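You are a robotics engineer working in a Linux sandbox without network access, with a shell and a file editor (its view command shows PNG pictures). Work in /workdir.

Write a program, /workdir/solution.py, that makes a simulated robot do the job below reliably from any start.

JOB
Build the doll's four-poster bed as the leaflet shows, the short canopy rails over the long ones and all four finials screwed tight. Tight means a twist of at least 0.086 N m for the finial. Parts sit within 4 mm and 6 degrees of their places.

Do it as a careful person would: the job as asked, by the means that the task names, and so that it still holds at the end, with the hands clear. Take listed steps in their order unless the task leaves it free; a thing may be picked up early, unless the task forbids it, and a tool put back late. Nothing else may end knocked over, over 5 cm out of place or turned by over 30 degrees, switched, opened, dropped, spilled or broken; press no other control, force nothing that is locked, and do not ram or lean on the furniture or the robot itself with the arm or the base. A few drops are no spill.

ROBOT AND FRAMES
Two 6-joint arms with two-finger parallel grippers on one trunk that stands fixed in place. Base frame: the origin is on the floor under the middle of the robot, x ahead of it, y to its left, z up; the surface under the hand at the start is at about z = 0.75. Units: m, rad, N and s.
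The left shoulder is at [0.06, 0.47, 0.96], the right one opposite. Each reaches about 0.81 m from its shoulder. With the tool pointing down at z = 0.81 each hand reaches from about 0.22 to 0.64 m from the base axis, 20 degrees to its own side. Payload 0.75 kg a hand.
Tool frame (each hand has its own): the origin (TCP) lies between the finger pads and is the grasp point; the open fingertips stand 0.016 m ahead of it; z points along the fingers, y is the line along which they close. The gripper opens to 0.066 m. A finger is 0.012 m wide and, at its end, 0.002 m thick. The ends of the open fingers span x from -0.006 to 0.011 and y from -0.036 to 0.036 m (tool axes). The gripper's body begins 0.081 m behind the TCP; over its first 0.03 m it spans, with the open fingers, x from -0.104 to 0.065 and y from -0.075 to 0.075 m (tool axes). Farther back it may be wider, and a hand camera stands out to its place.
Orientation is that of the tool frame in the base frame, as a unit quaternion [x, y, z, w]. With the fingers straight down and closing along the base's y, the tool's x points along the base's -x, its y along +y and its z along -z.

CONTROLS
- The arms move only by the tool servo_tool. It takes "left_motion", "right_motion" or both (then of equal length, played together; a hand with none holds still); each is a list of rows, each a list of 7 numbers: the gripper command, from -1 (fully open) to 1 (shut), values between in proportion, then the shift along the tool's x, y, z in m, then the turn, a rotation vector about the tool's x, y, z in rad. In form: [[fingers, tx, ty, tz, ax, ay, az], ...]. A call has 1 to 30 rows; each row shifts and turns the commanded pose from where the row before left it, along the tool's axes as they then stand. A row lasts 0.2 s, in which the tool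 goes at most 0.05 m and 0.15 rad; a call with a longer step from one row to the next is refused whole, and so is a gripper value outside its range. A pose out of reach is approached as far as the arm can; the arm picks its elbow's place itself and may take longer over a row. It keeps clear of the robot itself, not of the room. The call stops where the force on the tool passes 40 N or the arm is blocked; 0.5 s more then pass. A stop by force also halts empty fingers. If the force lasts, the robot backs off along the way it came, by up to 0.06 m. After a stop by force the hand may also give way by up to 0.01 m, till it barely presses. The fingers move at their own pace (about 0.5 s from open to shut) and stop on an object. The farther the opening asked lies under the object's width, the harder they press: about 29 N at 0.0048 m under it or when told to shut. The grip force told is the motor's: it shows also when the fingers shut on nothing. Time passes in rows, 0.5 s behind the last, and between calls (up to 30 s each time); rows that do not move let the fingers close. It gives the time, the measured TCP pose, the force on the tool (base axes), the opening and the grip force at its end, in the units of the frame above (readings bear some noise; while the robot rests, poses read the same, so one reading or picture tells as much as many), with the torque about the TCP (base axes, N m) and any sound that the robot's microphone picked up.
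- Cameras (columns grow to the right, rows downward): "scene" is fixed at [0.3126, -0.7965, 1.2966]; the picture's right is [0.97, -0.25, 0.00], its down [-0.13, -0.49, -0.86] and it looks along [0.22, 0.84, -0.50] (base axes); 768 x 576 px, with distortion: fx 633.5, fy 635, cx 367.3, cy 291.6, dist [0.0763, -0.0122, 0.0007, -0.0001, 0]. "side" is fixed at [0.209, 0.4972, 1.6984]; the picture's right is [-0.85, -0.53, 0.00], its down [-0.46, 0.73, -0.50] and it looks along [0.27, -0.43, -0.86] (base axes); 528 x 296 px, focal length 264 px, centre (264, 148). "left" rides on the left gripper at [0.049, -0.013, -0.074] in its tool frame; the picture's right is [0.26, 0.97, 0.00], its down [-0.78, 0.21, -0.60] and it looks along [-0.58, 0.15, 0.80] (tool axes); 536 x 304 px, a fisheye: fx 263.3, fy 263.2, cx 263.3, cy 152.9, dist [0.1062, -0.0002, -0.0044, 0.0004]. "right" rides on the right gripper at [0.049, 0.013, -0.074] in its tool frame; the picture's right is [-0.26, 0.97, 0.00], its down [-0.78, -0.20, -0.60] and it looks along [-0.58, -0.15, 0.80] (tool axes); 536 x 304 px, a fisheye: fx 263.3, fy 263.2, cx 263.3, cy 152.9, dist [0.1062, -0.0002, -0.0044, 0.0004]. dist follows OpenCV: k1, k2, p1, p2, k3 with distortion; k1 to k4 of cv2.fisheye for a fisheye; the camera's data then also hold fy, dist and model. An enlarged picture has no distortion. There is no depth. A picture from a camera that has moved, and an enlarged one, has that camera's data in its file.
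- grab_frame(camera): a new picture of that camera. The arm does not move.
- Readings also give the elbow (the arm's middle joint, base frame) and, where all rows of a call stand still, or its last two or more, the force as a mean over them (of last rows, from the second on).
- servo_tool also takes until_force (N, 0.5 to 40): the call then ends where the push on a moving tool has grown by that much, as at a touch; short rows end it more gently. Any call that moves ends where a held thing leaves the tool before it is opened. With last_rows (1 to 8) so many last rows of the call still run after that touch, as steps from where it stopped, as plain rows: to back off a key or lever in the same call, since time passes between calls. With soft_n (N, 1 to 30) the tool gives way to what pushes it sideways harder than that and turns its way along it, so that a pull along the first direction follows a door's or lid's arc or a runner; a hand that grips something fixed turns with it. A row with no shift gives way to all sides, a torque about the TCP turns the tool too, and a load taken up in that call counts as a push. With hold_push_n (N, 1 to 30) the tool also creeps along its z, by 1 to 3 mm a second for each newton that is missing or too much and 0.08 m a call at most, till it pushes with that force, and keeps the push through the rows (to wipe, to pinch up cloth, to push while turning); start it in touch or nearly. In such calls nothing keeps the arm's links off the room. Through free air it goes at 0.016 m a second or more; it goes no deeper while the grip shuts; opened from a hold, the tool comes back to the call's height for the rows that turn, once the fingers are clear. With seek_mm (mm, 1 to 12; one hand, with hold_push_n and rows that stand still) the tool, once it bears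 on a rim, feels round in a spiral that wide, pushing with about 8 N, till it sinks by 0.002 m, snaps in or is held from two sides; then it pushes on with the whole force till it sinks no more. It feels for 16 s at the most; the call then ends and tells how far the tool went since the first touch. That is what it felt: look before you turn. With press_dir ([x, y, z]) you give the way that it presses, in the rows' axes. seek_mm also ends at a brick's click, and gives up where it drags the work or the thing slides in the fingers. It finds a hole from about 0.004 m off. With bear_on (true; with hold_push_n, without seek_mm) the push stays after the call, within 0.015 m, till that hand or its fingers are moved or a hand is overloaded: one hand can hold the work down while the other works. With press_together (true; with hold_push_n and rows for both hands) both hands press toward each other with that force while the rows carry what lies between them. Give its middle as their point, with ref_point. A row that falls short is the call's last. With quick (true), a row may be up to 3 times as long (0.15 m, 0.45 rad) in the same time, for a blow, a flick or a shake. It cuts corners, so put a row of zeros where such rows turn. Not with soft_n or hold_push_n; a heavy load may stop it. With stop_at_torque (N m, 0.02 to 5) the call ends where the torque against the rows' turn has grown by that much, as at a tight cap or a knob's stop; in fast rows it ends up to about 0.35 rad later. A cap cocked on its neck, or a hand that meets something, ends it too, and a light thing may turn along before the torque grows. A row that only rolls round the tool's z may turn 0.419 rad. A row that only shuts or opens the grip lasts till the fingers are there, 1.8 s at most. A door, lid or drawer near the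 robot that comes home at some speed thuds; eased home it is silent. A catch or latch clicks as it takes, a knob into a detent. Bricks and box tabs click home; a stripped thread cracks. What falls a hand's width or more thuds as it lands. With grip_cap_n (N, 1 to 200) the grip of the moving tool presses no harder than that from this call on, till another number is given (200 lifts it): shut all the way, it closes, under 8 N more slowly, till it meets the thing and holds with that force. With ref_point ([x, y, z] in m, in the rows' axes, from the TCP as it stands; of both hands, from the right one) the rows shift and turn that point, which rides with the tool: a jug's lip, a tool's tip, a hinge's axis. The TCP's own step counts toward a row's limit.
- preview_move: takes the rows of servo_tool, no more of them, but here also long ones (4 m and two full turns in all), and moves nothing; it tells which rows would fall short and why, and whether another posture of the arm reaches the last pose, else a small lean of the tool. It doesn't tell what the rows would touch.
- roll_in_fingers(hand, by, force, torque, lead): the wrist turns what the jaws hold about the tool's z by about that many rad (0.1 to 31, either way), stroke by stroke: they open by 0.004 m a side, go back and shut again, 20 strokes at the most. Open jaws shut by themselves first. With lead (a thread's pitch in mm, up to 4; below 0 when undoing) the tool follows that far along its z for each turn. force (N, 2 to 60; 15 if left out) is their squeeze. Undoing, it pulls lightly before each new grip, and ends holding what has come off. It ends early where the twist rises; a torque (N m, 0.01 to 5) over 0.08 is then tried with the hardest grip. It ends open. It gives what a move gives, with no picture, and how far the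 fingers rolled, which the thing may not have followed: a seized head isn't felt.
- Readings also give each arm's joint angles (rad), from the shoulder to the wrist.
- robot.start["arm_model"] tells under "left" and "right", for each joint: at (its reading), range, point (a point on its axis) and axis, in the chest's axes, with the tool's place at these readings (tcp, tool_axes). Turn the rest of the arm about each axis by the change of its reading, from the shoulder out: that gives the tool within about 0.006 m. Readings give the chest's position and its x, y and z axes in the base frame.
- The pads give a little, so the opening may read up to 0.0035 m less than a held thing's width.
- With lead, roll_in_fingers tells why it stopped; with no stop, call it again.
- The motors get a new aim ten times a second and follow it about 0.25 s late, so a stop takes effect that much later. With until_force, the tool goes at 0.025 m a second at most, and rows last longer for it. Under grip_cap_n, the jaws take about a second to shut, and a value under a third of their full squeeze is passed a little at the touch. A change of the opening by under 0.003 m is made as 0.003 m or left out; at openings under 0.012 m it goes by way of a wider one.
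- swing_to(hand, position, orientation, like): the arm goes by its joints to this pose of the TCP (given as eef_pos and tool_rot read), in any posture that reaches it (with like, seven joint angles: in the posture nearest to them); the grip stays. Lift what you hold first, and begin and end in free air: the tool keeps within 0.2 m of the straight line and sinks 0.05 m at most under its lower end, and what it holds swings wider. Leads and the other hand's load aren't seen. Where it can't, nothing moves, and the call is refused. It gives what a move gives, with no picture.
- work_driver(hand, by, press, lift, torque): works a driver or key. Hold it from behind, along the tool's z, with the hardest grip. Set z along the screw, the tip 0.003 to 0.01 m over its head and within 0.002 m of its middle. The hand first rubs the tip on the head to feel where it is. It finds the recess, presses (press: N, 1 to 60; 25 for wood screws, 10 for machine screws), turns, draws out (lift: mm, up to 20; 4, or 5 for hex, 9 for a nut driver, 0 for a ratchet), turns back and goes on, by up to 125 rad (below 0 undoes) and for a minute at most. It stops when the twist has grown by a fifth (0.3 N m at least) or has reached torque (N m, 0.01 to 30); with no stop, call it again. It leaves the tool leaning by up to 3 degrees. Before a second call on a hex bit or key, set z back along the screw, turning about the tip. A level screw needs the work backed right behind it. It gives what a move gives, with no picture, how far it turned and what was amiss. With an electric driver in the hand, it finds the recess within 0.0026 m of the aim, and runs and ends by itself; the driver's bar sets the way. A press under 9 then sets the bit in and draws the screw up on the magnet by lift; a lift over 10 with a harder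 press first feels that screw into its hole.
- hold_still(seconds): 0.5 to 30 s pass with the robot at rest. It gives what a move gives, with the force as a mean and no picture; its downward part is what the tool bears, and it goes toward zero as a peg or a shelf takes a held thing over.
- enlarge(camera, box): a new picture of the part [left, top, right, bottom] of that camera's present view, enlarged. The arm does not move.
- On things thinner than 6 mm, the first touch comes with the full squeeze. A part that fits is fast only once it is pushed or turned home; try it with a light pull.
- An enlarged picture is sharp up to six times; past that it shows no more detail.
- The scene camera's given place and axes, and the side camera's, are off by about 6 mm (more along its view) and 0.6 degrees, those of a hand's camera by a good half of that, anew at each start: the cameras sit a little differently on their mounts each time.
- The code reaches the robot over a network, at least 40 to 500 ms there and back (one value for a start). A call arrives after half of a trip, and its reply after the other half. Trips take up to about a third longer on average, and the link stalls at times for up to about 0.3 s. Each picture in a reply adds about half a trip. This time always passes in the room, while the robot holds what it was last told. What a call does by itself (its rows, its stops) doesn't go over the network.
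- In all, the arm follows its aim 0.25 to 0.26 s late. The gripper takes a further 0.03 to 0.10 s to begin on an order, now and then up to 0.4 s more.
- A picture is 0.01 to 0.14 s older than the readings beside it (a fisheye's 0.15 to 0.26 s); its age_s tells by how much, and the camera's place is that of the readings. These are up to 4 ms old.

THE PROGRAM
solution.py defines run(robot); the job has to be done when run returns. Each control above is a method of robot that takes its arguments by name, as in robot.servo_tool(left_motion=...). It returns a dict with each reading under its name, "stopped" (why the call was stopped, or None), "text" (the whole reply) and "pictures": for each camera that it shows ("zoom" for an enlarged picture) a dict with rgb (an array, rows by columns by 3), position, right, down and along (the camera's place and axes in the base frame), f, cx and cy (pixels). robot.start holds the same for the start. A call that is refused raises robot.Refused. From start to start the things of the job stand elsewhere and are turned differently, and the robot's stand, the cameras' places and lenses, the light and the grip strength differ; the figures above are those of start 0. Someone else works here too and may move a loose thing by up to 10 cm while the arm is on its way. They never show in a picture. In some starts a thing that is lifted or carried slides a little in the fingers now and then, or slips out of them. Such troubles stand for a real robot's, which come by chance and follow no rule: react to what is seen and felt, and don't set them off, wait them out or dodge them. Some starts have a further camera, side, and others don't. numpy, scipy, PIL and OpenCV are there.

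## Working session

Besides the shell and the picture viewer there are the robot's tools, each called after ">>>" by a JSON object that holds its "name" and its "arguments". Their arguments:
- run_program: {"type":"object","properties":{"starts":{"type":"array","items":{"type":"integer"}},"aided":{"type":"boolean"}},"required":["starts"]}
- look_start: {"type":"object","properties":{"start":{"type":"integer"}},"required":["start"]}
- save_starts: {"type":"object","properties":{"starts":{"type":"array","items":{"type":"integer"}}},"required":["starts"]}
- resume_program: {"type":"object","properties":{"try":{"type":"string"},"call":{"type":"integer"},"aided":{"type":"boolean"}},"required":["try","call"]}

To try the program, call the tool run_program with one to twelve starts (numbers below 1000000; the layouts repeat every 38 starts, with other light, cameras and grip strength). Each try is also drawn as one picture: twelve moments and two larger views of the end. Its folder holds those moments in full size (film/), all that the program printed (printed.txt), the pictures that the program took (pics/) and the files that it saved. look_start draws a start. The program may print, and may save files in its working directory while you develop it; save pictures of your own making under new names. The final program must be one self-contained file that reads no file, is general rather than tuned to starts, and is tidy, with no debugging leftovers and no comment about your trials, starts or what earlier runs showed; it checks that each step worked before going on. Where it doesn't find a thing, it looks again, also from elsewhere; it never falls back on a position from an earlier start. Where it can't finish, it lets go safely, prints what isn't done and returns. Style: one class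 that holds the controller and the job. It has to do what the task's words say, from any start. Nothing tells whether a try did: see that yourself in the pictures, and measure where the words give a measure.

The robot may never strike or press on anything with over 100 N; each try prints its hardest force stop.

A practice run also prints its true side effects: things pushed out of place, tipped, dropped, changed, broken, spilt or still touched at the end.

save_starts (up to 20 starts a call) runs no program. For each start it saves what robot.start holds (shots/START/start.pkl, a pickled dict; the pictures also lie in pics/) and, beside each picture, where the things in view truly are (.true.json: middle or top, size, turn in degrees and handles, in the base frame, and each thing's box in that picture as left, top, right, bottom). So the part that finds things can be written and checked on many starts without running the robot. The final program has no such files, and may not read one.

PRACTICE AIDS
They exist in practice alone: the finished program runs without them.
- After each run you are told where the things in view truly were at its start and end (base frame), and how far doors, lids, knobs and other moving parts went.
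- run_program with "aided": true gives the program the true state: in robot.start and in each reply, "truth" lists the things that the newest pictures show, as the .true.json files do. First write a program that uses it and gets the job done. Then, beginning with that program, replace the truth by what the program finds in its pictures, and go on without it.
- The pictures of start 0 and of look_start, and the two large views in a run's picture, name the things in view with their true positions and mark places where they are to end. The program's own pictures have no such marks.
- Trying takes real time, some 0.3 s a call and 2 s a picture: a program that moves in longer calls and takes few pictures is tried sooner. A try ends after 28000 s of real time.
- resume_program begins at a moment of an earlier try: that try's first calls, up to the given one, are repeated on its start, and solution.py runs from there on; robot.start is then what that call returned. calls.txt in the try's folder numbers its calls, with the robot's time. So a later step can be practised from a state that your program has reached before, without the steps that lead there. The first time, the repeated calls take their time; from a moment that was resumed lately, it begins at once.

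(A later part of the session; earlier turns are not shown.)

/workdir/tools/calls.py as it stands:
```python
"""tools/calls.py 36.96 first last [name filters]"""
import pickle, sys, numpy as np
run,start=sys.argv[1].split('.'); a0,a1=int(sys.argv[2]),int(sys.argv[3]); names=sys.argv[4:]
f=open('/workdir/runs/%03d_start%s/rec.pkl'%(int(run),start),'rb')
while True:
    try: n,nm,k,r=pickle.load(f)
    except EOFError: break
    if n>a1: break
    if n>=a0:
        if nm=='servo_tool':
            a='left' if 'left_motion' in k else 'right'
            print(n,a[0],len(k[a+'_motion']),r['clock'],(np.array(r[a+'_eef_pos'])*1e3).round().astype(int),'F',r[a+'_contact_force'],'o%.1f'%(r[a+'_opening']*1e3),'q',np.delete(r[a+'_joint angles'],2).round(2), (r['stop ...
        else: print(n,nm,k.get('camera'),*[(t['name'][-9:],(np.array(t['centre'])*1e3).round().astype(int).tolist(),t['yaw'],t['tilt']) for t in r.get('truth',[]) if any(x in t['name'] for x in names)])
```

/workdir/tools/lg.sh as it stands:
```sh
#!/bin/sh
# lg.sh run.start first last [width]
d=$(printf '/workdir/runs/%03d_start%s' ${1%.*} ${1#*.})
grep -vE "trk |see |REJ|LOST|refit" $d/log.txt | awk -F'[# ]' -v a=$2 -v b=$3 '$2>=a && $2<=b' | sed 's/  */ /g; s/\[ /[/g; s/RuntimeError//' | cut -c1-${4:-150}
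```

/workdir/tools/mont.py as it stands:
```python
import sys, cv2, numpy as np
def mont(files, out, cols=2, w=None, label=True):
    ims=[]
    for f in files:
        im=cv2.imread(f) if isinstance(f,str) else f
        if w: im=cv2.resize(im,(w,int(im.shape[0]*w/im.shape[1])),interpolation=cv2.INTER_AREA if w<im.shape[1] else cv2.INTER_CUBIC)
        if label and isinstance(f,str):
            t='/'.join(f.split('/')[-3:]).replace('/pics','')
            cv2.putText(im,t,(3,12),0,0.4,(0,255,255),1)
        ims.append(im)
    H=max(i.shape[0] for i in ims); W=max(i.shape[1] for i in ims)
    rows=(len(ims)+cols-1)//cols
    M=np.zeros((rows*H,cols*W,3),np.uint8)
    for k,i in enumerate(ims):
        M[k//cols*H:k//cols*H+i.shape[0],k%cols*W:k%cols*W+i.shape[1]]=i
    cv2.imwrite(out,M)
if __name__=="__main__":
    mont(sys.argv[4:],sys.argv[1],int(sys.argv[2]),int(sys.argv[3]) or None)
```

```bash
cd /workdir && cat src/80_job.py src/76_fitting.py
```

```text
    # ------------------------------------------------------------ the job

    def sits(self, part, seat):
        """Whether a part is down in a seat; the canopy may sway with the posts."""
        place = inv(self.where(self.frame)) @ self.where(part)
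        if np.linalg.norm((place - seat)[:3, 3]) > 0.02:
            return False
        seat = max(seat @ part.kind.alike, key=lambda each: each[:3, 0] @ place[:3, 0])
        offset, (*tilt, yaw) = self.offset(part, seat), rotvec(inv(seat) @ place)
        square = part.kind is FINIAL or np.hypot(*tilt) < 0.1 and abs(yaw) < 0.2
        sway = 0.011 if seat[2, 3] > STUD[2] else 0.003
        return square and np.abs(offset[:, :2]).max() < sway and -0.008 < offset[:, 2].max() < 0.003

    def occupant(self, sort, seat):
        """The part that has been left sitting in a seat, or None."""
        return next((part for part in self.family(self.frame) if part.kind is sort and self.sits(part, seat)), None)

    def is_seated(self, part):
        return any(sort is part.kind and self.sits(part, seat) for sort, seat in STEPS)

    def is_open(self, sort, seat):
        """Whether a seat is empty, and no later part on the same posts stands for it being filled."""
        ends = apply(seat, sort.ends)[:, :2]
        later = [(other, above) for other, above in STEPS
                 if above[2, 3] > seat[2, 3] and cdist(ends, apply(above, other.ends)[:, :2]).min() < MM]
        return not any(self.occupant(*step) for step in [(sort, seat)] + later)

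    def install(self, sort, seat):
        """Does one step of the leaflet, and sees that the part sits."""
        for arm in self.arms:
            if arm.load and arm.load.kind is not sort:
                self.put_aside(arm)
        parts = [part for part in self.things if part.kind is sort and (self.holder(part) or not self.is_seated(part))]
        if all(map(self.is_lost, parts)):
            self.hidden.clear()
            raise RuntimeError(f'no {sort.name} is to be seen')
        arm, seat = self.fetch([part for part in parts if not self.is_lost(part)], seat @ sort.alike)
        part = arm.load
        self.insert(arm, seat)
        self.let_go(arm, self.frame)
        self.verify(self.arms, part)
        if not self.sits(part, seat):
            raise RuntimeError(f'the {sort.name} does not sit in its place')

    def withdraw(self, arm):
        """Takes a hand away from where something went wrong; a part that already sits in a seat stays there."""
        tool = self.where(arm.tool)
        clear = shift(0, 0, arm.load.kind.entry + HOVER) @ tool if arm.load else tool @ BACK
        here, there = self.clearance(arm, np.array([arm.q, self.reach(arm, clear)]), arm.opening)
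        if arm.load and self.is_seated(arm.load):
            self.let_go(arm, self.frame)
        elif not (arm.grip or arm.load):
            self.release(arm)
        elif here < min(there, 0.008):
            self.glide(arm, clear, pace=0.006)
        self.rest([arm])

    def free_hands(self):
        """Feels what the hands still hold and takes them away, the freer one first."""
        for arm in self.arms:
            if arm.load:
                self.set_fingers(arm, 0)
                if arm.opening < EMPTY:
                    self.lose(arm.load)
                    arm.load = None
        for arm in sorted(self.arms, key=lambda arm: bool(arm.load) - self.room(self.body(arm))):
            self.attempt('take a hand away', self.withdraw, arm)
        self.rest()

    def check_load(self, arm):
        """Looks at a held part afresh; if it can't be made out, it is put down and looked for there."""
        part = arm.load
        for _ in range(2):
            self.suspect(part, 2)
            if self.gauge_load(arm):
                return
        self.put_aside(arm)
        self.lose(part)

    def recover(self):
        """After a setback: frees the hands and finds out where everything is now."""
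        self.free_hands()
        for arm in self.arms:
            if arm.load:
                self.check_load(arm)
        self.review()

    def check(self):
        """Looks the finished bed over and takes the hands away."""
        self.review()
        self.rest()
        if len(self.tasks()) > 1:
            raise RuntimeError('not every part shows in its place')
        self.checked = True

    def tasks(self):
        """What is still to do, in order, as (words, method, arguments)."""
        if not self.surveyed:
            return [('find the kit and build the bed', self.survey, ())]
        lost = [thing for thing in self.things if self.is_lost(thing) and thing not in self.hidden]
        return ([(f'find a {thing.kind.name}', self.search, (thing,)) for thing in lost]
                + [(f'fit a {step[0].name}', self.install, step) for step in STEPS if self.is_open(*step)]
                + [('tighten a finial', self.tighten, (finial,)) for finial in self.finials if finial not in self.tight]
                + [('check the finished bed', self.check, ())] * (not self.checked))

    def build(self):
        """Works through the tasks; a setback is answered by a fresh look and a new try."""
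        setbacks, shaken = [], False
        while (tasks := self.tasks()) and len(setbacks) < 25 and setbacks.count(len(tasks)) < 6:
            words, method, arguments = ('recover', self.recover, ()) if shaken else tasks[0]
            shaken = not self.attempt(words, method, *arguments)
            if shaken:
                setbacks.append(len(tasks))
                self.shunned += [arm.q for arm in self.arms]
            elif method in (self.install, self.tighten):
                self.shunned.clear()
        if tasks:
            self.attempt('free the hands', self.free_hands)
            for arm in self.arms:
                if arm.load:
                    self.attempt('let go', self.put_aside, arm)
            self.attempt('take the hands away', self.rest)
            print('Not done:', '; '.join(words for words, _, _ in tasks))

    def attempt(self, words, method, *arguments):
        try:
            method(*arguments)
        except (RuntimeError, ValueError, self.robot.Refused) as trouble:
            print(f'Setback while trying to {words}: {trouble}')
            return False
        return True

    # ------------------------------------------------------------ fitting parts

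    def supports(self, sort, seat):
        """What takes each end of a part in a seat: the frame, or the post that stands there."""
        posts = [thing for thing in self.family(self.frame) if thing.kind is POST and seat[2, 3] > STUD[2]]
        return [min(posts, key=lambda post: np.linalg.norm(post.place[:2, 3] - end[:2]), default=self.frame)
                for end in apply(seat, sort.ends)]

    def lean(self, sort, seat):
        """How far the studs for a part's ends stand to the side of their places."""
        return np.array([(apply(support.place, STUD) - end) * (1, 1, 0) * (support.kind is POST)
                         for support, end in zip(self.supports(sort, seat), apply(seat, sort.ends))])

    def offset(self, part, seat):
        """Where a part's ends are against what takes them, in the frame's axes."""
        ends = apply(inv(self.where(self.frame)) @ self.where(part), part.kind.ends)
        return ends - apply(seat, part.kind.ends) - self.lean(part.kind, seat)

    def over(self, part, seat, height, aside=0):
        """The pose of the tool that holds a part at a height over its seat, its ends so far aside."""
        moves, levers = self.lean(part.kind, seat) + aside, part.kind.ends @ seat[:3, :3].T
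        yaw = np.cross(levers, moves)[:, 2].sum() / ((levers ** 2).sum() + 1e-9)
        return self.where(self.frame) @ shift(*moves.mean(0) + height * EZ) @ seat @ turn(EZ, yaw) @ inv(part.place)

    def doubt_of_ends(self, part, seat):
        rates = [self.where(part)[:3, :3] @ adjoint(shift(*-end))[:3] @ self.relation(part, support)
                 for end, support in zip(part.kind.ends, self.supports(part.kind, seat))]
        return np.mean([r @ self.covariance @ r.T for r in rates], 0)

    def watch(self, arm, points, doubt):
        """Takes a hand where its camera best clears up a doubt (3 by 3) about the level position of some points."""
        q, eyes = self.viewpoints(arm, points.mean(0), (0.16, 0.4), (12, 65))
        other = self.other(arm)
        in_the_way, cost = self.body(other), 0.03 * np.abs(q - arm.q).max(1)
        screens = [thing for thing in self.things + self.keep_outs if thing is not other.load]
        fingers = hand_balls(arm.side, WIDEST)[:2 * len(FINGER)]
        for point in points:
            sight, away = unit(eyes - point), np.linalg.norm(eyes - point, axis=1)
            line = np.pad(np.linspace(point, eyes, 25, axis=1), ((0, 0), (0, 0), (0, 1)))[:, 3:]
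            hidden = (gap_between(line, in_the_way) < 0.008) | (self.cast(point, eyes - point, screens)[0] < 1)
            hidden |= gap_between(moved(inv(self.tool_at(arm, q)), line), fingers) < 0.006
            gained = (np.eye(3) - sight[:, :, None] * sight[:, None]) / (0.6 * MM * away[:, None, None]) ** 2
            left = np.linalg.inv(np.linalg.inv(doubt) + gained)
            cost += np.sqrt(left[:, 0, 0] + left[:, 1, 1]) / MM + hidden
        if len(q):
            self.travel(arm, q[cost.argmin()], WIDEST)

    def sight(self, arms, part):
        """Looks at a part's ends and at the bed round them, which may have moved; tells whether both show."""
        ends, before = apply(self.where(part), part.kind.ends), self.snapshot()
        bed = [thing for thing in self.family(self.frame) if thing is self.frame
               or thing is not part and distance(thing.kind.model, apply(inv(self.where(thing)), ends)).min() < 0.03]
        views = self.inspect(arms, ends, bed + [part])
        if any(self.belied(views, [thing]) for thing in bed):
            quality, unmoved = self.agreement(views, bed), self.snapshot()
            self.restore(before)
            self.suspect(self.frame)
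            for thing in bed + [part]:
                self.track(views, thing)
            if (self.agreement(views, bed) or 0) < quality + 0.05:
                self.restore(unmoved)
        return not (self.belied(views, bed) or self.belied(views, [part]))

    def verify(self, arms, part):
        if not self.sight(arms, part):
            raise RuntimeError(f'the {part.kind.name} or the bed is not where it should be')

    def jostled(self, part, seat):
        """Allows for what a touch between a part and its seat may have moved."""
        self.loosen(self.frame, (0.2, 0.2, 0, 0, 0, 1))
        for thing in [part] + [support for support in self.supports(part.kind, seat) if support.kind is POST]:
            self.suspect(thing, 0.001)

    def line_up(self, arm, seat, wanted):
        """Gauges a held part against its seat, from further sides till it is as sure as wanted; gives its offset."""
        part, arms = arm.load, [self.other(arm), arm]
        for _ in range(2):
            if self.sight(arms, part) and np.trace(self.doubt_of_ends(part, seat)) < wanted ** 2:
                break
            ends = apply(self.where(part), part.kind.ends)
            ends[:, 2] = (self.where(self.frame) @ seat)[2, 3] + part.kind.entry + 0.006
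            self.watch(self.other(arm), ends, self.doubt_of_ends(part, seat))
        else:
            self.verify(arms, part)
        return self.offset(part, seat)

    def lower(self, arm, seat, height, aside=0):
        """Lowers a held part toward a height over its seat; gives where its ends have got to."""
        self.glide(arm, self.over(arm.load, seat, height, aside), pace=0.002, free=False)
        self.jostled(arm.load, seat)
        return self.line_up(arm, seat, 0.9 * MM)

    def insert(self, arm, seat):
        """Lowers a held part into its seat; where it lands on the rim, it is lifted and lowered again."""
        part, entry, drift, planned = arm.load, arm.load.kind.entry, 0, arm.load.place
        if self.room(self.body(self.other(arm)), [part]) < 0.02:  # a hand that is still at the bed could be shut in
            self.rest([self.other(arm)])
        self.carry(arm, self.over(part, seat, entry + HOVER) @ part.place)
        self.jostled(part, seat)
        for attempt in range(20):
            if attempt % 5 == 0:
                self.line_up(arm, seat, 0.4 * MM / (1 + attempt))
            slid = differ(inv(planned), inv(part.place), 0.006, 0.12)
            if slid and np.isinf(self.grip_costs(arm, part, self.over(part, seat, 0)[None], arm.opening, -MM)[0]):
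                raise RuntimeError(f'the {part.kind.name} has slid in the fingers')
            self.glide(arm, self.over(part, seat, entry + 0.005, -drift), pace=0.003)
            offset = self.lower(arm, seat, entry - 0.005, -drift)
            if offset[:, 2].max() < entry - 0.0016:
                for height, slack in ((-0.003, 0), (-0.006, 0), (-0.01, entry / 6)):
                    if self.lower(arm, seat, height)[:, 2].max() < 0.0012 + slack:
                        return
            drift = 0.85 * drift + 0.3 * np.clip(offset, -0.003, 0.003) * (1, 1, 0)
            self.glide(arm, self.over(part, seat, entry + 0.01), pace=0.004)
        raise RuntimeError(f'the {part.kind.name} does not go into its place')
```

```bash
cd /workdir && rm -rf runs/038_start*/pics runs/040_start*/pics; du -sh runs; tools/lg.sh 41.71 490 560 170
```

```text
4.1G	runs
#496 lower 19 [-0.2 0.3 28. 0.1 0.8 27. ] -> [0.1 -0.4 18. 0.3 -0.4 17. ] sd [1.4 2.7 4.5] aside [0.]
#501 lower -3 [0.1 -0.4 18. 0.3 -0.4 17. ] -> [0. 0. 0.2 -0.2 0.7 1.6] sd [1.4 2.1 4.7] aside [0.]
#506 lower -6 [0. 0. 0.2 -0.2 0.7 1.6] -> [-0.4 -0.1 0.2 -0.4 0.6 1.9] sd [1.3 1.9 4.4] aside [0.]
#511 lower -10 [-0.4 -0.1 0.2 -0.4 0.6 1.9] -> [-0.4 0. 0.4 -0. 0.6 2. ] sd [1.3 1.9 4.1] aside [0.]
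#518 MISHAP ('the long rail does not sit in its place') install/install
#518 === STEP re task13 recover cpu 146 10:02:56
#518 === STEP ta task14 take a hand away cpu 146 10:02:56
#519 === STEP ta task15 take a hand away cpu 146 10:02:56
#536 === STEP 10 task16 fit a long rail cpu 150 10:03:00
#536 pick left 13 (5,0,17 t20 w18)
#541 clasp left opening 16.8 of 18.0
#543 over right (-38,10,4 t90 w8) [419.4 6.5 1012.9]
#550 clasp right opening 7.0 of 8.0
```

```bash
cd /workdir && cat src/20_models.py | sed -n 60,160p; cat src/77_screwing.py
```

```text
                       lambda x, *_: 4 + 30 * roll + (x / 100) ** 2, turn(EX, (roll, -roll)))
    sort = kind(name, model, grips, entry=entry, ends=np.outer(holes or (-76, 76), EX), rests=turn(EX, (0, np.pi / 2)),
                grain=length / 60)
    sort.turned_over = shift(0, 0, height * MM) @ turn(EX, np.pi)
    return sort


def board(name, height):
    """A headboard or footboard."""
    def arch(y):
        return height - 89.4 + np.sqrt(89.4 ** 2 - y ** 2)
    tongue = [(-40, 13), (-40, 0), (40, 0), (40, 13)]
    panel = [(62, 13)] + [(y, arch(y)) for y in np.linspace(62, -62, 15)] + [(-62, 13)]
    model = shape(plate(RED, tongue + panel, 8, (slice(4), slice(4, None))), rounding=0.8)
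    top, faces = [(0, y, arch(y) - 18) for y in (-44, -22, 0, 22, 44)], [turn(EZ, np.pi / 2)]
    rim = [(0, y, z) for y in (-54, -32, 0, 32, 54) for z in (arch(y) - 10, 8 + 13 * (abs(y) > 40))]
    grips = holds(8, top, (0,), range(-90, 91, 15), lambda x, z, depth, tilt: (x / 30) ** 2 + (tilt / 60) ** 2, faces)
    grips += holds(8, rim, (10,), range(-180, 180, 20), lambda *_: 7, faces, (0, 0.4, -0.4, 0.7, -0.7))
    leaning = turn(EY, np.radians((30, 60)))[:, None] @ turn(EX, np.radians((0, 90, 160, 200, 270)))
    return kind(name, model, grips, entry=13, ends=np.outer((-40, 40), EY), grain=5,
                rests=[*turn(EY, (0, np.pi / 2)), *leaning.reshape(-1, 4, 4)])


def post():
    profile = [(42, 7), (47, 10), (52, 7), (59, 9), (67, 9.9), (149, 6.9), (154, 9), (165, 9)]
    model = shape(blocks(RED, [slab(0, 0, 10.8, 10.8, 0, 17), slab(0, 0, 19.8, 19.8, 17, 42)]),
                  turned(RED, profile, [-1]), turned(BRASS, [(165, 2.9), (188, 2.9), (189, 2)], [-1]), rounding=0.8)
    grips = [g for z in (72, 100, 128, 158) for g in holds(
        2 * np.interp(z, *np.transpose(profile)), [(0, 0, z)], (0,), (0, 20, 35, 50, 65, 80, 95, 115),
        lambda x, z, depth, tilt: z / 60 + (tilt / 70) ** 2, spins(16))]
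    grips += [g for z in (72, 100, 128) for g in holds(
        2 * np.interp(z, *np.transpose(profile)), [(0, 0, z)], (9,), (50, 70, 90, 110, 130), lambda *_: 5, spins(16))]
    return kind('post', model, grips, alike=4, entry=17, rests=turn(EY, np.radians((0, 65, 90, 115))), grain=3.2)


def finial():
    profile = [(0, 7.5), (3.5, 10.5), (12, 10.5), (17.5, 9.4), (22.5, 5.5), (26, 1.3)]
    model = shape(turned(BRASS, profile, range(5)), marks=[circle(0, 26, 1.3, (0, 1), (0, 1))])
    grips = holds(21, [(0, 0, 9.5)], (5, 10), (0, 15, 25, 35, 45, 50, 55, 60, 65, 70, 78, 90, 110),
                  lambda x, z, depth, tilt: (tilt / 50) ** 2 + depth / 10, spins(24))
    grips += holds(26, [(0, 0, 13)], (10,), (0,), lambda *_: 6, spins(24) @ turn(EX, np.pi / 2))
    return kind('finial', model, grips, alike=24, entry=2.8, rests=turn(EY, (0, np.radians(95))))


def frame():
    beams = [slab(x, y, 26, 26, 24, 60) for x, y in CORNERS]
    beams += [slab(0, y, 250, 16, 28, 56) for y in (-80, 80)] + [slab(x, 0, 20, 140, 28, 56) for x in (-135, 135)]
    cuts = [slab(x, y, 11.4, 11.4, 42, 70) for x, y in CORNERS]
    cuts += [slab(x, 0, 8.4, 80.4, 42, 70) for x in (-135, 135)] + [slab(x, 0, 27, 164.2, 50, 70) for x in POCKETS]
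    feet = Record(solids=blocks(RED, [slab(x, y, 16, 16, 0, 24) for x, y in CORNERS]).solids, edges=[], flanks=[])
    return kind('frame', shape(blocks(RED, beams, cuts), feet, rounding=0.5), grain=6)


def tray(name, base, fittings, contents):
    """A tray of the kit with the parts that come on it, as (kind, x, y, z); only its upper edges show well."""
    pieces = [blocks(GREY, [base]), blocks(PALE, fittings)]
    for piece in pieces:
        piece.edges = [e for e in piece.edges if e[0, 8] + e[0, 11] > 0]
    result = kind(name, shape(*pieces, rounding=1), alike=1, grain=5.7)
    result.contents = [(sort, shift(x * MM, y * MM, z * MM)) for sort, x, y, z in contents]
    return result


FRAME, POST, FINIAL = frame(), post(), finial()
HEADBOARD, FOOTBOARD = board('headboard', 105), board('footboard', 68)
SLAT = strip('slat', 163, 26, 10, (-66, -50, -30, 0, 30, 50, 66), 6)
LONG_RAIL = strip('long rail', 298, 18, 8, range(-105, 106, 35), 24, (-135, 135))
SHORT_RAIL = strip('short rail', 188, 18, 8, (-72, -50, -25, 0, 25, 50, 72), 16, (-80, 80))
TRAYS = [
    tray('rail tray', slab(0, 0, 322, 84, 0, 8), [slab(x, 0, 10, 76, 8, 16) for x in (-90, 90)],
         [(LONG_RAIL, 0, y, 16) for y in (-26, 26)]),
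    tray('slat tray', slab(0, 0, 210, 330, 0, 8), [slab(x, 0, 10, 316, 8, 16) for x in (-50, 50)],
         [(SLAT, 0, y, 16) for y in (-142, -84, -26, 32)] + [(SHORT_RAIL, 0, y, 16) for y in (88, 142)]),
    tray('post tray', slab(0, 4.5, 230, 301, 0, 8), [slab(0, 0, 170, 132, 8, 22), slab(0, 135, 210, 34, 8, 26)],
         [(HEADBOARD, -45, 0, 9), (FOOTBOARD, 45, 0, 9)] + [(POST, x, 135, 9) for x in (-84, -28, 28, 84)])]
ROBOT_STAND = kind('stand', shape(blocks(OTHER, [slab(-100, 0, 580, 1400, 0, 835), slab(-200, 0, 400, 500, 835, 1800)]
                                         + [slab(20, y, 290, 220, 835, 990) for y in (-470, 470)])))
LEAFLET = kind('leaflet', shape(plate(OTHER, [(140, 0), (340, 0), (295, 280), (280, 280)], 500)))

# The leaflet's steps, as (kind, seat). The frame's x points to the foot end, its y away from the robot.
STEPS = [(sort, shift(x * MM, y * MM, z * MM) @ turn(EZ, np.radians(yaw))) for sort, x, y, z, yaw in (
    [(SLAT, x, 0, 50, 90) for x in POCKETS]
    + [(HEADBOARD, -135, 0, 43, 0), (FOOTBOARD, 135, 0, 43, 0)]
    + [(POST, x, y, 43, 0) for x, y in CORNERS]
    + [(LONG_RAIL, 0, y, 208, 0) for y in (80, -80)]
    + [(SHORT_RAIL, x, 0, 216, 90) for x in (-135, 135)]
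    + [(FINIAL, x, y, 230, 0) for x, y in CORNERS])]

PATCHES = [np.array([x, y]) for x in (0.36, 0.6) for y in (-0.5, -0.25, 0, 0.25, 0.5)]  # these cover the table
INLAND = 0.42  # from here on, what falls is safe from the table's near edge
BACK = shift(0, 0, -0.045)  # where the tool waits before it closes in on a part
HOVER = 0.015  # how far a carried part stays over its seat
CANOPY = 0.224  # the height of the short rails' tops, where the finials end up
PITCH = 0.001  # of the finials' thread
TIGHT = 0.086  # the twist that a finial must bear, in N m
NOTCHES = 48  # a finial is turned in so many steps to the full turn
LIGHT, FIRM, UNCAPPED = 6, 25, 200  # limits for the grip, in N
EMPTY = 0.003  # fingers that shut farther than this hold nothing
PLAY = 0.012  # how much wider than a part the fingers open
CRAMPED = 20  # the cost of a grip that leaves less room than is wanted
COVERED = 60  # the cost of taking a part from under another

    # ------------------------------------------------------------ screwing finials

    def widest_stroke(self, finial):
        """The arm that can best turn a finial, and the poses of its tool, from the finial, through one stroke."""
        chosen, width, strokes = FINIAL.grips[:, 1, 1] > 0.99, FINIAL.widths[0], []
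        grips, counts = spins(NOTCHES)[:, None] @ FINIAL.grips[chosen], np.arange(NOTCHES)
        tools = self.where(self.frame) @ shift(*finial.place[:2, 3], CANOPY) @ grips
        for arm in self.arms:
            q = self.reach(arm, np.array([tools, shift(0, 0, 0.008) @ tools]))
            strain = (self.awkwardness(q) + 30 * np.maximum(0, 0.6 - q[..., 2])).max(0) + 5 * (q[0, ..., 4] < 0.35)
            free = np.isfinite(strain) & (q[0, ..., 4] > 0.26)
            free[free] = self.room(self.balls(arm, q[0][free], width + PLAY), [finial]) > 0
            costs = np.maximum.accumulate([np.roll(np.where(free, strain, np.inf), k, 0) for k in counts])
            costs += FINIAL.costs[chosen] + 100 / (counts[:, None, None] + 1)
            costs[:3] = costs[:, self.grip_costs(arm, finial, tools, width, 0) >= CRAMPED] = np.inf
            count, first, k = np.unravel_index(costs.argmin(), costs.shape)
            strokes.append((costs.min(), arm, grips[first - counts[:count + 1], k]))
        cost, arm, stroke = min(strokes, key=lambda entry: entry[0])
        if np.isinf(cost):
            raise RuntimeError('no hand has room to turn the finial')
        return arm, stroke

    def stroke(self, arm, finial, grips, squeeze, limits=(np.inf,)):
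        """Turns a finial in one stage for each limit, till the twist passes it, and comes back open; gives the twists.

        Without a squeeze the fingers stay open, so that the twists are only the joints' friction.
        """
        tools = self.where(self.frame) @ shift(*finial.place[:3, 3]) @ grips
        path, twists = self.reach(arm, tools), []
        if (np.clip(path, *FULL_RANGE) != path).any():
            raise RuntimeError('the finial has moved out of reach')
        self.settle(arm, tools[0], 1.2 * MM)
        for stage, limit in zip(np.array_split(np.arange(len(path)), len(limits)), limits):
            reply = self.drive(arm, path[stage], 0 if squeeze else None, free=False, wait=not twists, rest=0,
                               grip_cap_n=squeeze or UNCAPPED)
            twists.append(reply[f'{arm.name}_ft_torque'][2])
            if twists[-1] > limit or arm.opening < FINIAL.widths[0] - 3 * MM:
                break
        self.drive(arm, path[np.r_[stage[-1]:0:-2, 0]], FINIAL.widths[0] + PLAY, wait=1, grip_cap_n=UNCAPPED)
        if squeeze:
            x, y, z = finial.place[:3, 3] - EZ * PITCH * stage[-1] / NOTCHES
            self.reset(finial, self.frame, shift(x, y, max(z, CANOPY)), (1, 1, 0.3, 5, 5, 0))
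            self.loosen(self.frame, np.multiply((0.05, 0.05, 0, 0, 0, 0.3), squeeze))
            self.verify([arm], finial)
        return np.array(twists)

    def tighten(self, finial):
        """Runs a finial down in a light grip, then turns it in a firm one till it has borne the twist twice running."""
        self.finials.sort(key=lambda each: each is finial)  # after a setback the others get their turn first
        arm, grips = self.widest_stroke(finial)
        self.rest([self.other(arm)])
        start = self.where(self.frame) @ shift(*finial.place[:3, 3]) @ grips[0]
        self.travel(arm, self.reach(arm, start @ BACK), FINIAL.widths[0] + PLAY)
        self.verify([arm], finial)
        for _ in range(400 // len(grips)):
            left = int(NOTCHES * (finial.place[2, 3] - CANOPY) / PITCH)
            self.stroke(arm, finial, grips[:max(left, 0) + 10], LIGHT)
            if left + 10 < len(grips):
                break
        short, borne = grips[:9], 0
        friction = np.max([self.stroke(arm, finial, short, None, [np.inf] * (len(short) // 2)) for _ in range(2)], 0)
        for _ in range(10):
            twists = self.stroke(arm, finial, short, FIRM, friction + 2 * TIGHT)
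            borne = borne + 1 if (twists - friction[:len(twists)]).max() > 1.2 * TIGHT else 0
            if borne == 2:
                self.tight.append(finial)
                return self.glide(arm, self.where(arm.tool) @ BACK)
        raise RuntimeError('the finial does not come tight')
```

```bash
cd /workdir && du -sh runs/* | sort -h | tail -12; tools/lg.sh 41.71 440 492 170; echo ....; tools/lg.sh 41.71 550 900 170 | awk 'NR<25 || NR>70'
```

```text
12M	runs/036_start97
32M	runs/005_start0
34M	runs/004_start1
35M	runs/004_start0
35M	runs/004_start5
35M	runs/004_start9
512M	runs/041_start65
522M	runs/041_start69
528M	runs/041_start66
566M	runs/041_start68
632M	runs/041_start104
655M	runs/041_start71
#441 lower -3 [-0.3 -0.3 11.8] -> [-0.3 0.1 0.1] sd [1.2 1.3 1.2] aside [0.]
#446 DONE [-0.3 0.1 -0. 0.7 2.3 -0.7]
#446 === STEP 10 task12 fit a long rail cpu 115 10:02:24
#446 pick right 12 (-115,0,13 t50 w18)
#452 clasp right opening 16.8 of 18.0
....
#550 clasp right opening 7.0 of 8.0
#580 lower 19 [-0.3 0.5 29.5 -0. 2.1 28. ] -> [-1.7 -0.7 20.1 0.7 0.2 19.5] sd [4. 9.4 2.9] aside [0.]
#584 lower -3 [-1.7 -0.7 20.1 0.7 0.2 19.5] -> [1.2 0.7 17.1 0.5 0. 17.4] sd [2.7 3.4 3.4] aside [0.]
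#588 lower -6 [1.2 0.7 17.1 0.5 0. 17.4] -> [1.2 1. 17.1 -0.4 2.3 18.2] sd [3.1 3.2 3.6] aside [0.]
#592 lower -10 [1.2 1. 17.1 -0.4 2.3 18.2] -> [1.3 0.3 17.1 -0.8 1.9 18.4] sd [3.3 3.4 3.9] aside [0.]
#598 lower 19 [2.5 1.5 30.9 0.5 0.3 31.1] -> [2.4 1.2 23.5 0.8 -0.1 21.5] sd [4.1 4. 4.3] aside [0.5 0.2 -0. -0.2 -0.1 -0. ]
#604 lower 19 [2.2 0.2 30.7 0.6 1.5 32. ] -> [1. 0.2 23.4 -0.6 0.7 22.5] sd [4.5 4.4 4.3] aside [-0.3 -0.2 -0. -0.4 -0. -0. ]
#610 lower 19 [0.1 -0.5 29.9 -1.5 -0.2 29.8] -> [-0. 0.7 23.8 -1.1 0.8 22.7] sd [4.8 4.7 4.4] aside [-0.5 -0.2 -0. -0.2 -0.2 -0. ]
#616 lower 19 [1.9 0.1 30.4 0.7 1.8 31. ] -> [0.2 0.3 23.8 -0.5 0.6 23.1] sd [5.1 5.1 4.4] aside [-0.5 -0.4 -0. 0.2 -0.4 -0. ]
#641 lower 19 [-0.5 0.7 30.1 2.5 1.2 31. ] -> [-1.7 -0.4 20.5 -1. -5.5 23.4] sd [5.5 8.5 4.7] aside [-0.5 -0.4 -0. 0.3 -0.5 -0. ]
#655 lower 19 [1.1 0. 31.1 1.8 1.2 31.9] -> [-2.3 -1. 19.5 1.5 5.4 23. ] sd [5.1 16.1 5.8] aside [0.1 -0.2 -0. 0.6 0.4 -0. ]
#669 lower 19 [-2.5 0.8 29.9 1.2 -0.3 30.5] -> [2.4 2.3 23.7 2.6 -1.4 24.3] sd [4.3 2.7 3.5] aside [0.8 0.1 -0. 0. -0.5 -0. ]
#675 lower 19 [1.2 -0.4 32.4 1.3 0.9 33.8] -> [0.1 -0.6 23.8 -0. -1.3 20.3] sd [4.7 2.6 3.5] aside [-0.1 -0.6 -0. -0.7 -0. -0. ]
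#681 lower 19 [0.2 -0.6 30.2 -0. 0.5 29.8] -> [0.2 -0.8 23.6 -0.1 0.8 22.7] sd [5.1 2.7 3.5] aside [-0.1 -0.4 -0. -0.6 0.4 -0. ]
#698 lower 19 [-0.9 -0.6 30.4 -1.9 -1. 30.5] -> [0.7 0.4 19.2 -1.1 -1.2 21.2] sd [4.1 5.2 3.6] aside [-0.1 -0.1 -0. -0.5 0.1 -0. ]
#702 lower -3 [0.7 0.4 19.2 -1.1 -1.2 21.2] -> [-0.2 0.2 16.3 -1.8 -1.4 20.2] sd [3.5 3.4 3.9] aside [0.]
#706 lower -6 [-0.2 0.2 16.3 -1.8 -1.4 20.2] -> [-0.5 0.1 15.8 0.2 2.8 20.3] sd [2.8 3.6 5.3] aside [0.]
#710 lower -10 [-0.5 0.1 15.8 0.2 2.8 20.3] -> [-0.8 -0.9 16. -0.5 -0.4 20.8] sd [2.8 5.3 6.4] aside [0.]
#724 lower 19 [0.7 -0.3 31.6 1. 1.8 32. ] -> [-2.1 4.1 23.9 -4.9 2.7 24.6] sd [7.5 3.9 5.9] aside [-0.3 -0.2 -0. -0.1 0.4 -0. ]
#737 lower 19 [3.1 -0.8 29. 0.3 -0.5 28.6] -> [2.5 -2.9 24.2 -0.3 0.8 24.6] sd [3.2 9.7 4.8] aside [0.4 -1. -0. 0.8 -0.5 -0. ]
#751 lower 19 [2.1 0.1 30.1 -0.7 0.2 30.3] -> [1.2 0.3 21. -0.3 0.9 19.9] sd [3.6 2. 3.2] aside [-0.4 -0. -0. 0.8 -0.6 -0. ]
#755 lower -3 [1.2 0.3 21. -0.3 0.9 19.9] -> [1.2 0.6 17.3 -0.5 1.2 17.6] sd [4.5 2.3 3.2] aside [0.]
#759 lower -6 [1.2 0.6 17.3 -0.5 1.2 17.6] -> [0.7 0.1 16.5 -1.6 2.2 18.1] sd [5.9 3.5 3.4] aside [0.]
#763 lower -10 [0.7 0.1 16.5 -1.6 2.2 18.1] -> [1. 1.5 15.9 -1.4 1.8 19.7] sd [5.7 3.1 3.5] aside [0.]
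```

```bash
cd /workdir && tools/lg.sh 41.68 500 600 170; grep -n "^#51[1-8]" runs/041_start71/log.txt | cut -c1-200
```

```text
#514 lower 19 [0.4 1.8 30.6 0.4 1.5 30.4] -> [-0. 1.4 29.1 0.1 0.1 24.9] sd [3.4 3.8 4.8] aside [0.]
#520 lower 19 [-1.5 0.8 28.1 -1.3 -0.1 28.6] -> [-1.5 1. 28.3 0.9 0.1 24.5] sd [3.8 4.3 5.1] aside [0. -0.4 -0. -0. -0. -0. ]
#526 lower 19 [-0.9 -0.3 29.4 1.4 -0.1 29.5] -> [-0.1 -0.4 25.1 2.2 -0.3 22.9] sd [4.2 4.7 5.3] aside [0.5 -0.7 -0. -0.3 -0.1 -0. ]
#532 lower 19 [-1. 0.5 30.9 1.2 0.4 31.1] -> [-2.1 0.1 19.5 0.3 0.4 19.3] sd [4.5 4.7 5.5] aside [0.4 -0.5 -0. -0.9 0. -0. ]
#536 lower -3 [-2.1 0.1 19.5 0.3 0.4 19.3] -> [0.8 -1. 4. 1. -0.5 0.9] sd [1.5 2.5 5.8] aside [0.]
#540 lower -6 [0.8 -1. 4. 1. -0.5 0.9] -> [0.9 -1. 4.6 1. -0.8 0.9] sd [1.6 2.3 5.9] aside [0.]
#544 lower -10 [0.9 -1. 4.6 1. -0.8 0.9] -> [0.5 -1.2 4.5 0.3 -0.5 0.7] sd [1.9 2.7 6.8] aside [0.]
#550 MISHAP ('the long rail does not sit in its place') install/install
#550 === STEP re task13 recover cpu 138 10:09:03
#550 === STEP ta task14 take a hand away cpu 138 10:09:03
#551 === STEP ta task15 take a hand away cpu 138 10:09:03
#568 === STEP 11 task16 fit a long rail cpu 142 10:09:07
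#568 pick left 13 (36,0,11 t10 w18)
#573 clasp left opening 16.8 of 18.0
#590 lower 19 [-0.6 -0.7 28.6 -0.4 0.3 28.4] -> [-1.2 0.7 19.1 -1. 0.4 18.7] sd [4.6 4.5 3.1] aside [0.]
#594 lower -3 [-1.2 0.7 19.1 -1. 0.4 18.7] -> [0.5 -0.1 0.4 1. 0.3 -0.2] sd [1.4 4.1 3.6] aside [0.]
#600 DONE [0.8 -0.2 -0.1 -7.6 1.3 -1.5]
#600 === STEP 12 task17 fit a short rail cpu 147 10:09:12
#600 pick left 18 (-25,0,11 t0 w18)
590:#511    trk frame 8 q0.76 l508:190/0.70 l509:307/0.80 r510:223/0.75 h9 [-0.1  0.   0.  -0.  -0.   0.1] 0.76 0.75 0.75 0.76 0.75 0.76 0.75 0.76 0.76
591:#511    trk post 22 q0.78 l508:116/0.71 r510:121/0.82 r511:22/0.99 h9 [ 0.1  0.5 -0.1 -6.2 -0.1  1. ] 0.72 0.77 0.78 0.78 0.75 0.77 0.77 0.77 0.77
592:#511    trk post 25 q0.85 l509:105/0.84 r510:38/0.87 h2 [-0.8 -0.1  0.   2.9 -8.8 -0.4] 0.68 0.85
593:#511    trk long rail 12 q0.85 l508:232/0.92 l509:231/0.76 r510:82/0.87 r511:30/0.98 h1 [-0.   0.  -1.  -0.4  9.8 -0.1]
594:#511 lower -10 [-0.4 -0.1  0.2 -0.4  0.6  1.9] -> [-0.4  0.   0.4 -0.   0.6  2. ] sd [1.3 1.9 4.1] aside [0.]
595:#518    trk frame 8 q0.78 l515:186/0.69 l516:315/0.86 r517:186/0.76 h9 [ 0.1 -0.  -0.  -0.  -0.   0.2] 0.76 0.77 0.78 0.78 0.77 0.76 0.78 0.78 0.77
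596:#518    trk post 22 q0.72 l515:136/0.59 r517:123/0.80 r518:35/0.98 h9 [ 0.  -0.2 -0.1  0.2 -0.3 -0.7] 0.72 0.71 0.70 0.70 0.69 0.71 0.72 0.71 0.69
597:#518    trk post 25 q0.83 l516:107/0.81 r517:70/0.79 r518:78/0.89 h2 [ 1.7 -0.1  0.1  2.5 19.1 -1.1] 0.67 0.83
598:#518    trk long rail 12 q0.86 l515:301/0.92 l516:230/0.76 r517:130/0.88 r518:103/0.86 h1 [ -2.4   0.7   2.   15.  -12.    1.6]
599:#518 MISHAP RuntimeError('the long rail does not sit in its place') install/install
600:#518 === STEP re task13 recover cpu 146 10:02:56
601:#518 === STEP ta task14 take a hand away cpu 146 10:02:56
```

```bash
cd /workdir && cat tools/ov.sh; ls runs/041_start71/ov | awk 'NR>250 && NR<330' | tr '\n' ' '; tools/lg.sh 41.71 763 960 170; python tools/calls.py 41.71 576 594 | cut -c1-220
```

```text
#!/bin/sh
# tools/ov.sh run.start cols width n n n
r=$(printf '/workdir/runs/%03d_start%s' ${1%.*} ${1#*.}); c=$2; w=$3; shift 3
rm -f /workdir/tmp/a.png; cd $r/ov; python3 /workdir/tools/mont.py /workdir/tmp/a.png $c $w $(for n in "$@"; do printf '%04d.jpg ' $n; done)
0518.jpg 0522.jpg 0524.jpg 0526.jpg 0528.jpg 0530.jpg 0532.jpg 0534.jpg 0536.jpg 0538.jpg 0543.jpg 0547.jpg 0554.jpg 0555.jpg 0558.jpg 0559.jpg 0561.jpg 0562.jpg 0563.jpg 0565.jpg 0566.jpg 0567.jpg 0570.jpg 0571.jpg 0572.jpg 0574.jpg 0575.jpg 0576.jpg 0578.jpg 0579.jpg 0580.jpg 0582.jpg 0583.jpg 0584.jpg 0586.jpg 0587.jpg 0588.jpg 0590.jpg 0591.jpg 0592.jpg 0596.jpg 0597.jpg 0598.jpg 0602.jpg 0603.jpg 0604.jpg 0608.jpg 0609.jpg 0610.jpg 0614.jpg 0615.jpg 0616.jpg 0618.jpg 0619.jpg 0620.jpg 0622.jpg 0623.jpg 0624.jpg 0626.jpg 0627.jpg 0628.jpg 0631.jpg 0632.jpg 0633.jpg 0635.jpg 0636.jpg 0637.jpg 0639.jpg 0640.jpg 0641.jpg 0645.jpg 0646.jpg 0647.jpg 0649.jpg 0650.jpg 0651.jpg 0653.jpg 0654.jpg 0655.jpg #763 lower -10 [0.7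 0.1 16.5 -1.6 2.2 18.1] -> [1. 1.5 15.9 -1.4 1.8 19.7] sd [5.7 3.1 3.5] aside [0.]
#769 lower 19 [1.9 0.2 29. -0.5 0.2 30.2] -> [0.3 0.2 21.6 -1.9 -1.1 24.6] sd [6. 3.2 3.7] aside [-0.7 -0.1 -0. 0.8 -0.8 -0. ]
#786 lower 19 [0.3 -0.8 30.4 1.5 -0.7 31.1] -> [-0.5 -0.1 20.5 0.4 -0.3 19.9] sd [3.8 3.7 5. ] aside [-0.7 -0.1 -0. 1.2 -0.4 -0. ]
#790 lower -3 [-0.5 -0.1 20.5 0.4 -0.3 19.9] -> [-0.6 -0.8 16.6 0.2 -0.2 17.4] sd [2.6 3.8 4.9] aside [0.]
#794 lower -6 [-0.6 -0.8 16.6 0.2 -0.2 17.4] -> [-1.1 0.4 16.6 -0.1 -0.6 17.4] sd [3.5 3.6 4.8] aside [0.]
#798 lower -10 [-1.1 0.4 16.6 -0.1 -0.6 17.4] -> [-0.7 1.6 16.6 0.3 3.4 17.9] sd [3.3 4. 4.7] aside [0.]
#812 lower 19 [-1. -0. 30.1 0.1 -0.4 29.1] -> [-1.2 0.4 20. -1.1 -4.2 23.6] sd [8.5 5.7 4.5] aside [-0.4 -0.1 -0. 0.9 -0.2 -0. ]
#826 lower 19 [0.8 0.3 30.5 1. 2.1 31.1] -> [-0.2 -0.7 20.8 1.3 2. 24.6] sd [2.8 5.4 2.5] aside [-0. -0.2 -0. 1.1 0.7 -0. ]
#832 lower 19 [-0.9 0.7 31.2 0.5 -0.4 32.2] -> [0.1 0.6 20.9 -0.1 0.6 21.3] sd [2.8 4.4 3.4] aside [0. 0. -0. 0.5 0. -0. ]
#836 lower -3 [0.1 0.6 20.9 -0.1 0.6 21.3] -> [0.1 -0. 17.1 -0.2 0.7 18.3] sd [2.6 3.1 3.8] aside [0.]
#840 lower -6 [0.1 -0. 17.1 -0.2 0.7 18.3] -> [0.1 -0. 17. -0.3 0. 18.4] sd [2.7 3. 3.9] aside [0.]
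#844 lower -10 [0.1 -0. 17. -0.3 0. 18.4] -> [-0.1 0.3 16.3 -0.5 0.4 19.2] sd [2.8 3.2 4.1] aside [0.]
#850 lower 19 [1.1 -0.4 30.2 0.6 1.6 31. ] -> [-0.1 0.8 23.7 -0.9 -0.2 25. ] sd [3.9 3.8 4.4] aside [0. -0.1 -0. 0.5 -0.2 -0. ]
#851 MISHAP ('the long rail does not go into its place') install/install/insert
#851 === STEP re task17 recover cpu 259 10:04:51
#852 === STEP ta task18 take a hand away cpu 259 10:04:51
#853 === STEP ta task19 take a hand away cpu 259 10:04:51
#871 === STEP 11 task20 fit a long rail cpu 263 10:04:55
#885 lower 19 [-0.1 0.8 30.9 -0.6 1. 30.5] -> [0.4 0.3 20.4 -0.1 0.3 18.8] sd [4.8 4.3 5.9] aside [0.]
#891 lower -3 [0.4 0.3 20.4 -0.1 0.3 18.8] -> [-0.1 0.1 0.2 -0.7 -0.2 -0.5] sd [4.9 4.5 5.7] aside [0.]
#896 DONE [0.5 0.6 -0.1 -5. -0.2 2.4]
#896 === STEP 12 task21 fit a short rail cpu 267 10:04:59
#896 pick left 19 (-7,0,16 t30 w18)
#901 clasp left opening 16.8 of 18.0
#921 lower 11 [-0.6 0.4 20.2 -0.3 0.2 19.6] -> [-0.2 -0.3 10.5 -0.2 -0.3 9.9] sd [1.8 3.2 2.8] aside [0.]
#925 lower -3 [-0.2 -0.3 10.5 -0.2 -0.3 9.9] -> [0.2 0.3 0.2 0.5 0.2 0.2] sd [1.9 3.2 2.8] aside [0.]
#931 DONE [0.4 -0.5 0.1 13.2 -0.6 1.9]
#931 === STEP 13 task22 fit a short rail cpu 278 10:05:09
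#931 pick left 18 (-32,0,16 t30 w18)
#936 clasp left opening 16.8 of 18.0
#938 over right (28,0,10 t30 w18) [500.4 -102.6 1078.3]
#945 clasp right opening 16.8 of 18.0
576 enlarge right
577 l 4 1136.4 [ 529   24 1093] F [15.8, -13.7, 5.2] o65.8 q [ 0.77  0.51  0.96 -0.04  0.82  2.46] 
578 enlarge left
579 enlarge left
580 enlarge right
581 r 13 1142.0 [587 -54 978] F [-4.5, -3.8, 12.5] o6.6 q [ 0.81  0.73  1.45 -2.4   0.8   0.92] 
582 enlarge left
583 enlarge left
584 enlarge right
585 r 13 1147.5 [588 -53 978] F [-7.9, -9.0, 12.2] o6.6 q [ 0.81  0.74  1.44 -2.4   0.81  0.93] 
586 enlarge left
587 enlarge left
588 enlarge right
589 r 15 1154.4 [589 -52 978] F [-5.9, -7.8, 14.5] o6.6 q [ 0.81  0.74  1.44 -2.42  0.81  0.94] 
590 enlarge left
591 enlarge left
592 enlarge right
593 r 7 1158.8 [588 -52 993] F [-0.6, 0.1, -7.4] o7.0 q [ 0.81  0.69  1.44 -2.34  0.73  0.86] 
594 r 2 1160.1 [590 -54 992] F [2.2, 2.1, 3.7] o7.0 q [ 0.81  0.69  1.44 -2.36  0.73  0.88] 
```

```bash
cd /workdir && tools/ov.sh 41.71 3 520 590 591 592 838 839 840
```

```text
(no output)
```

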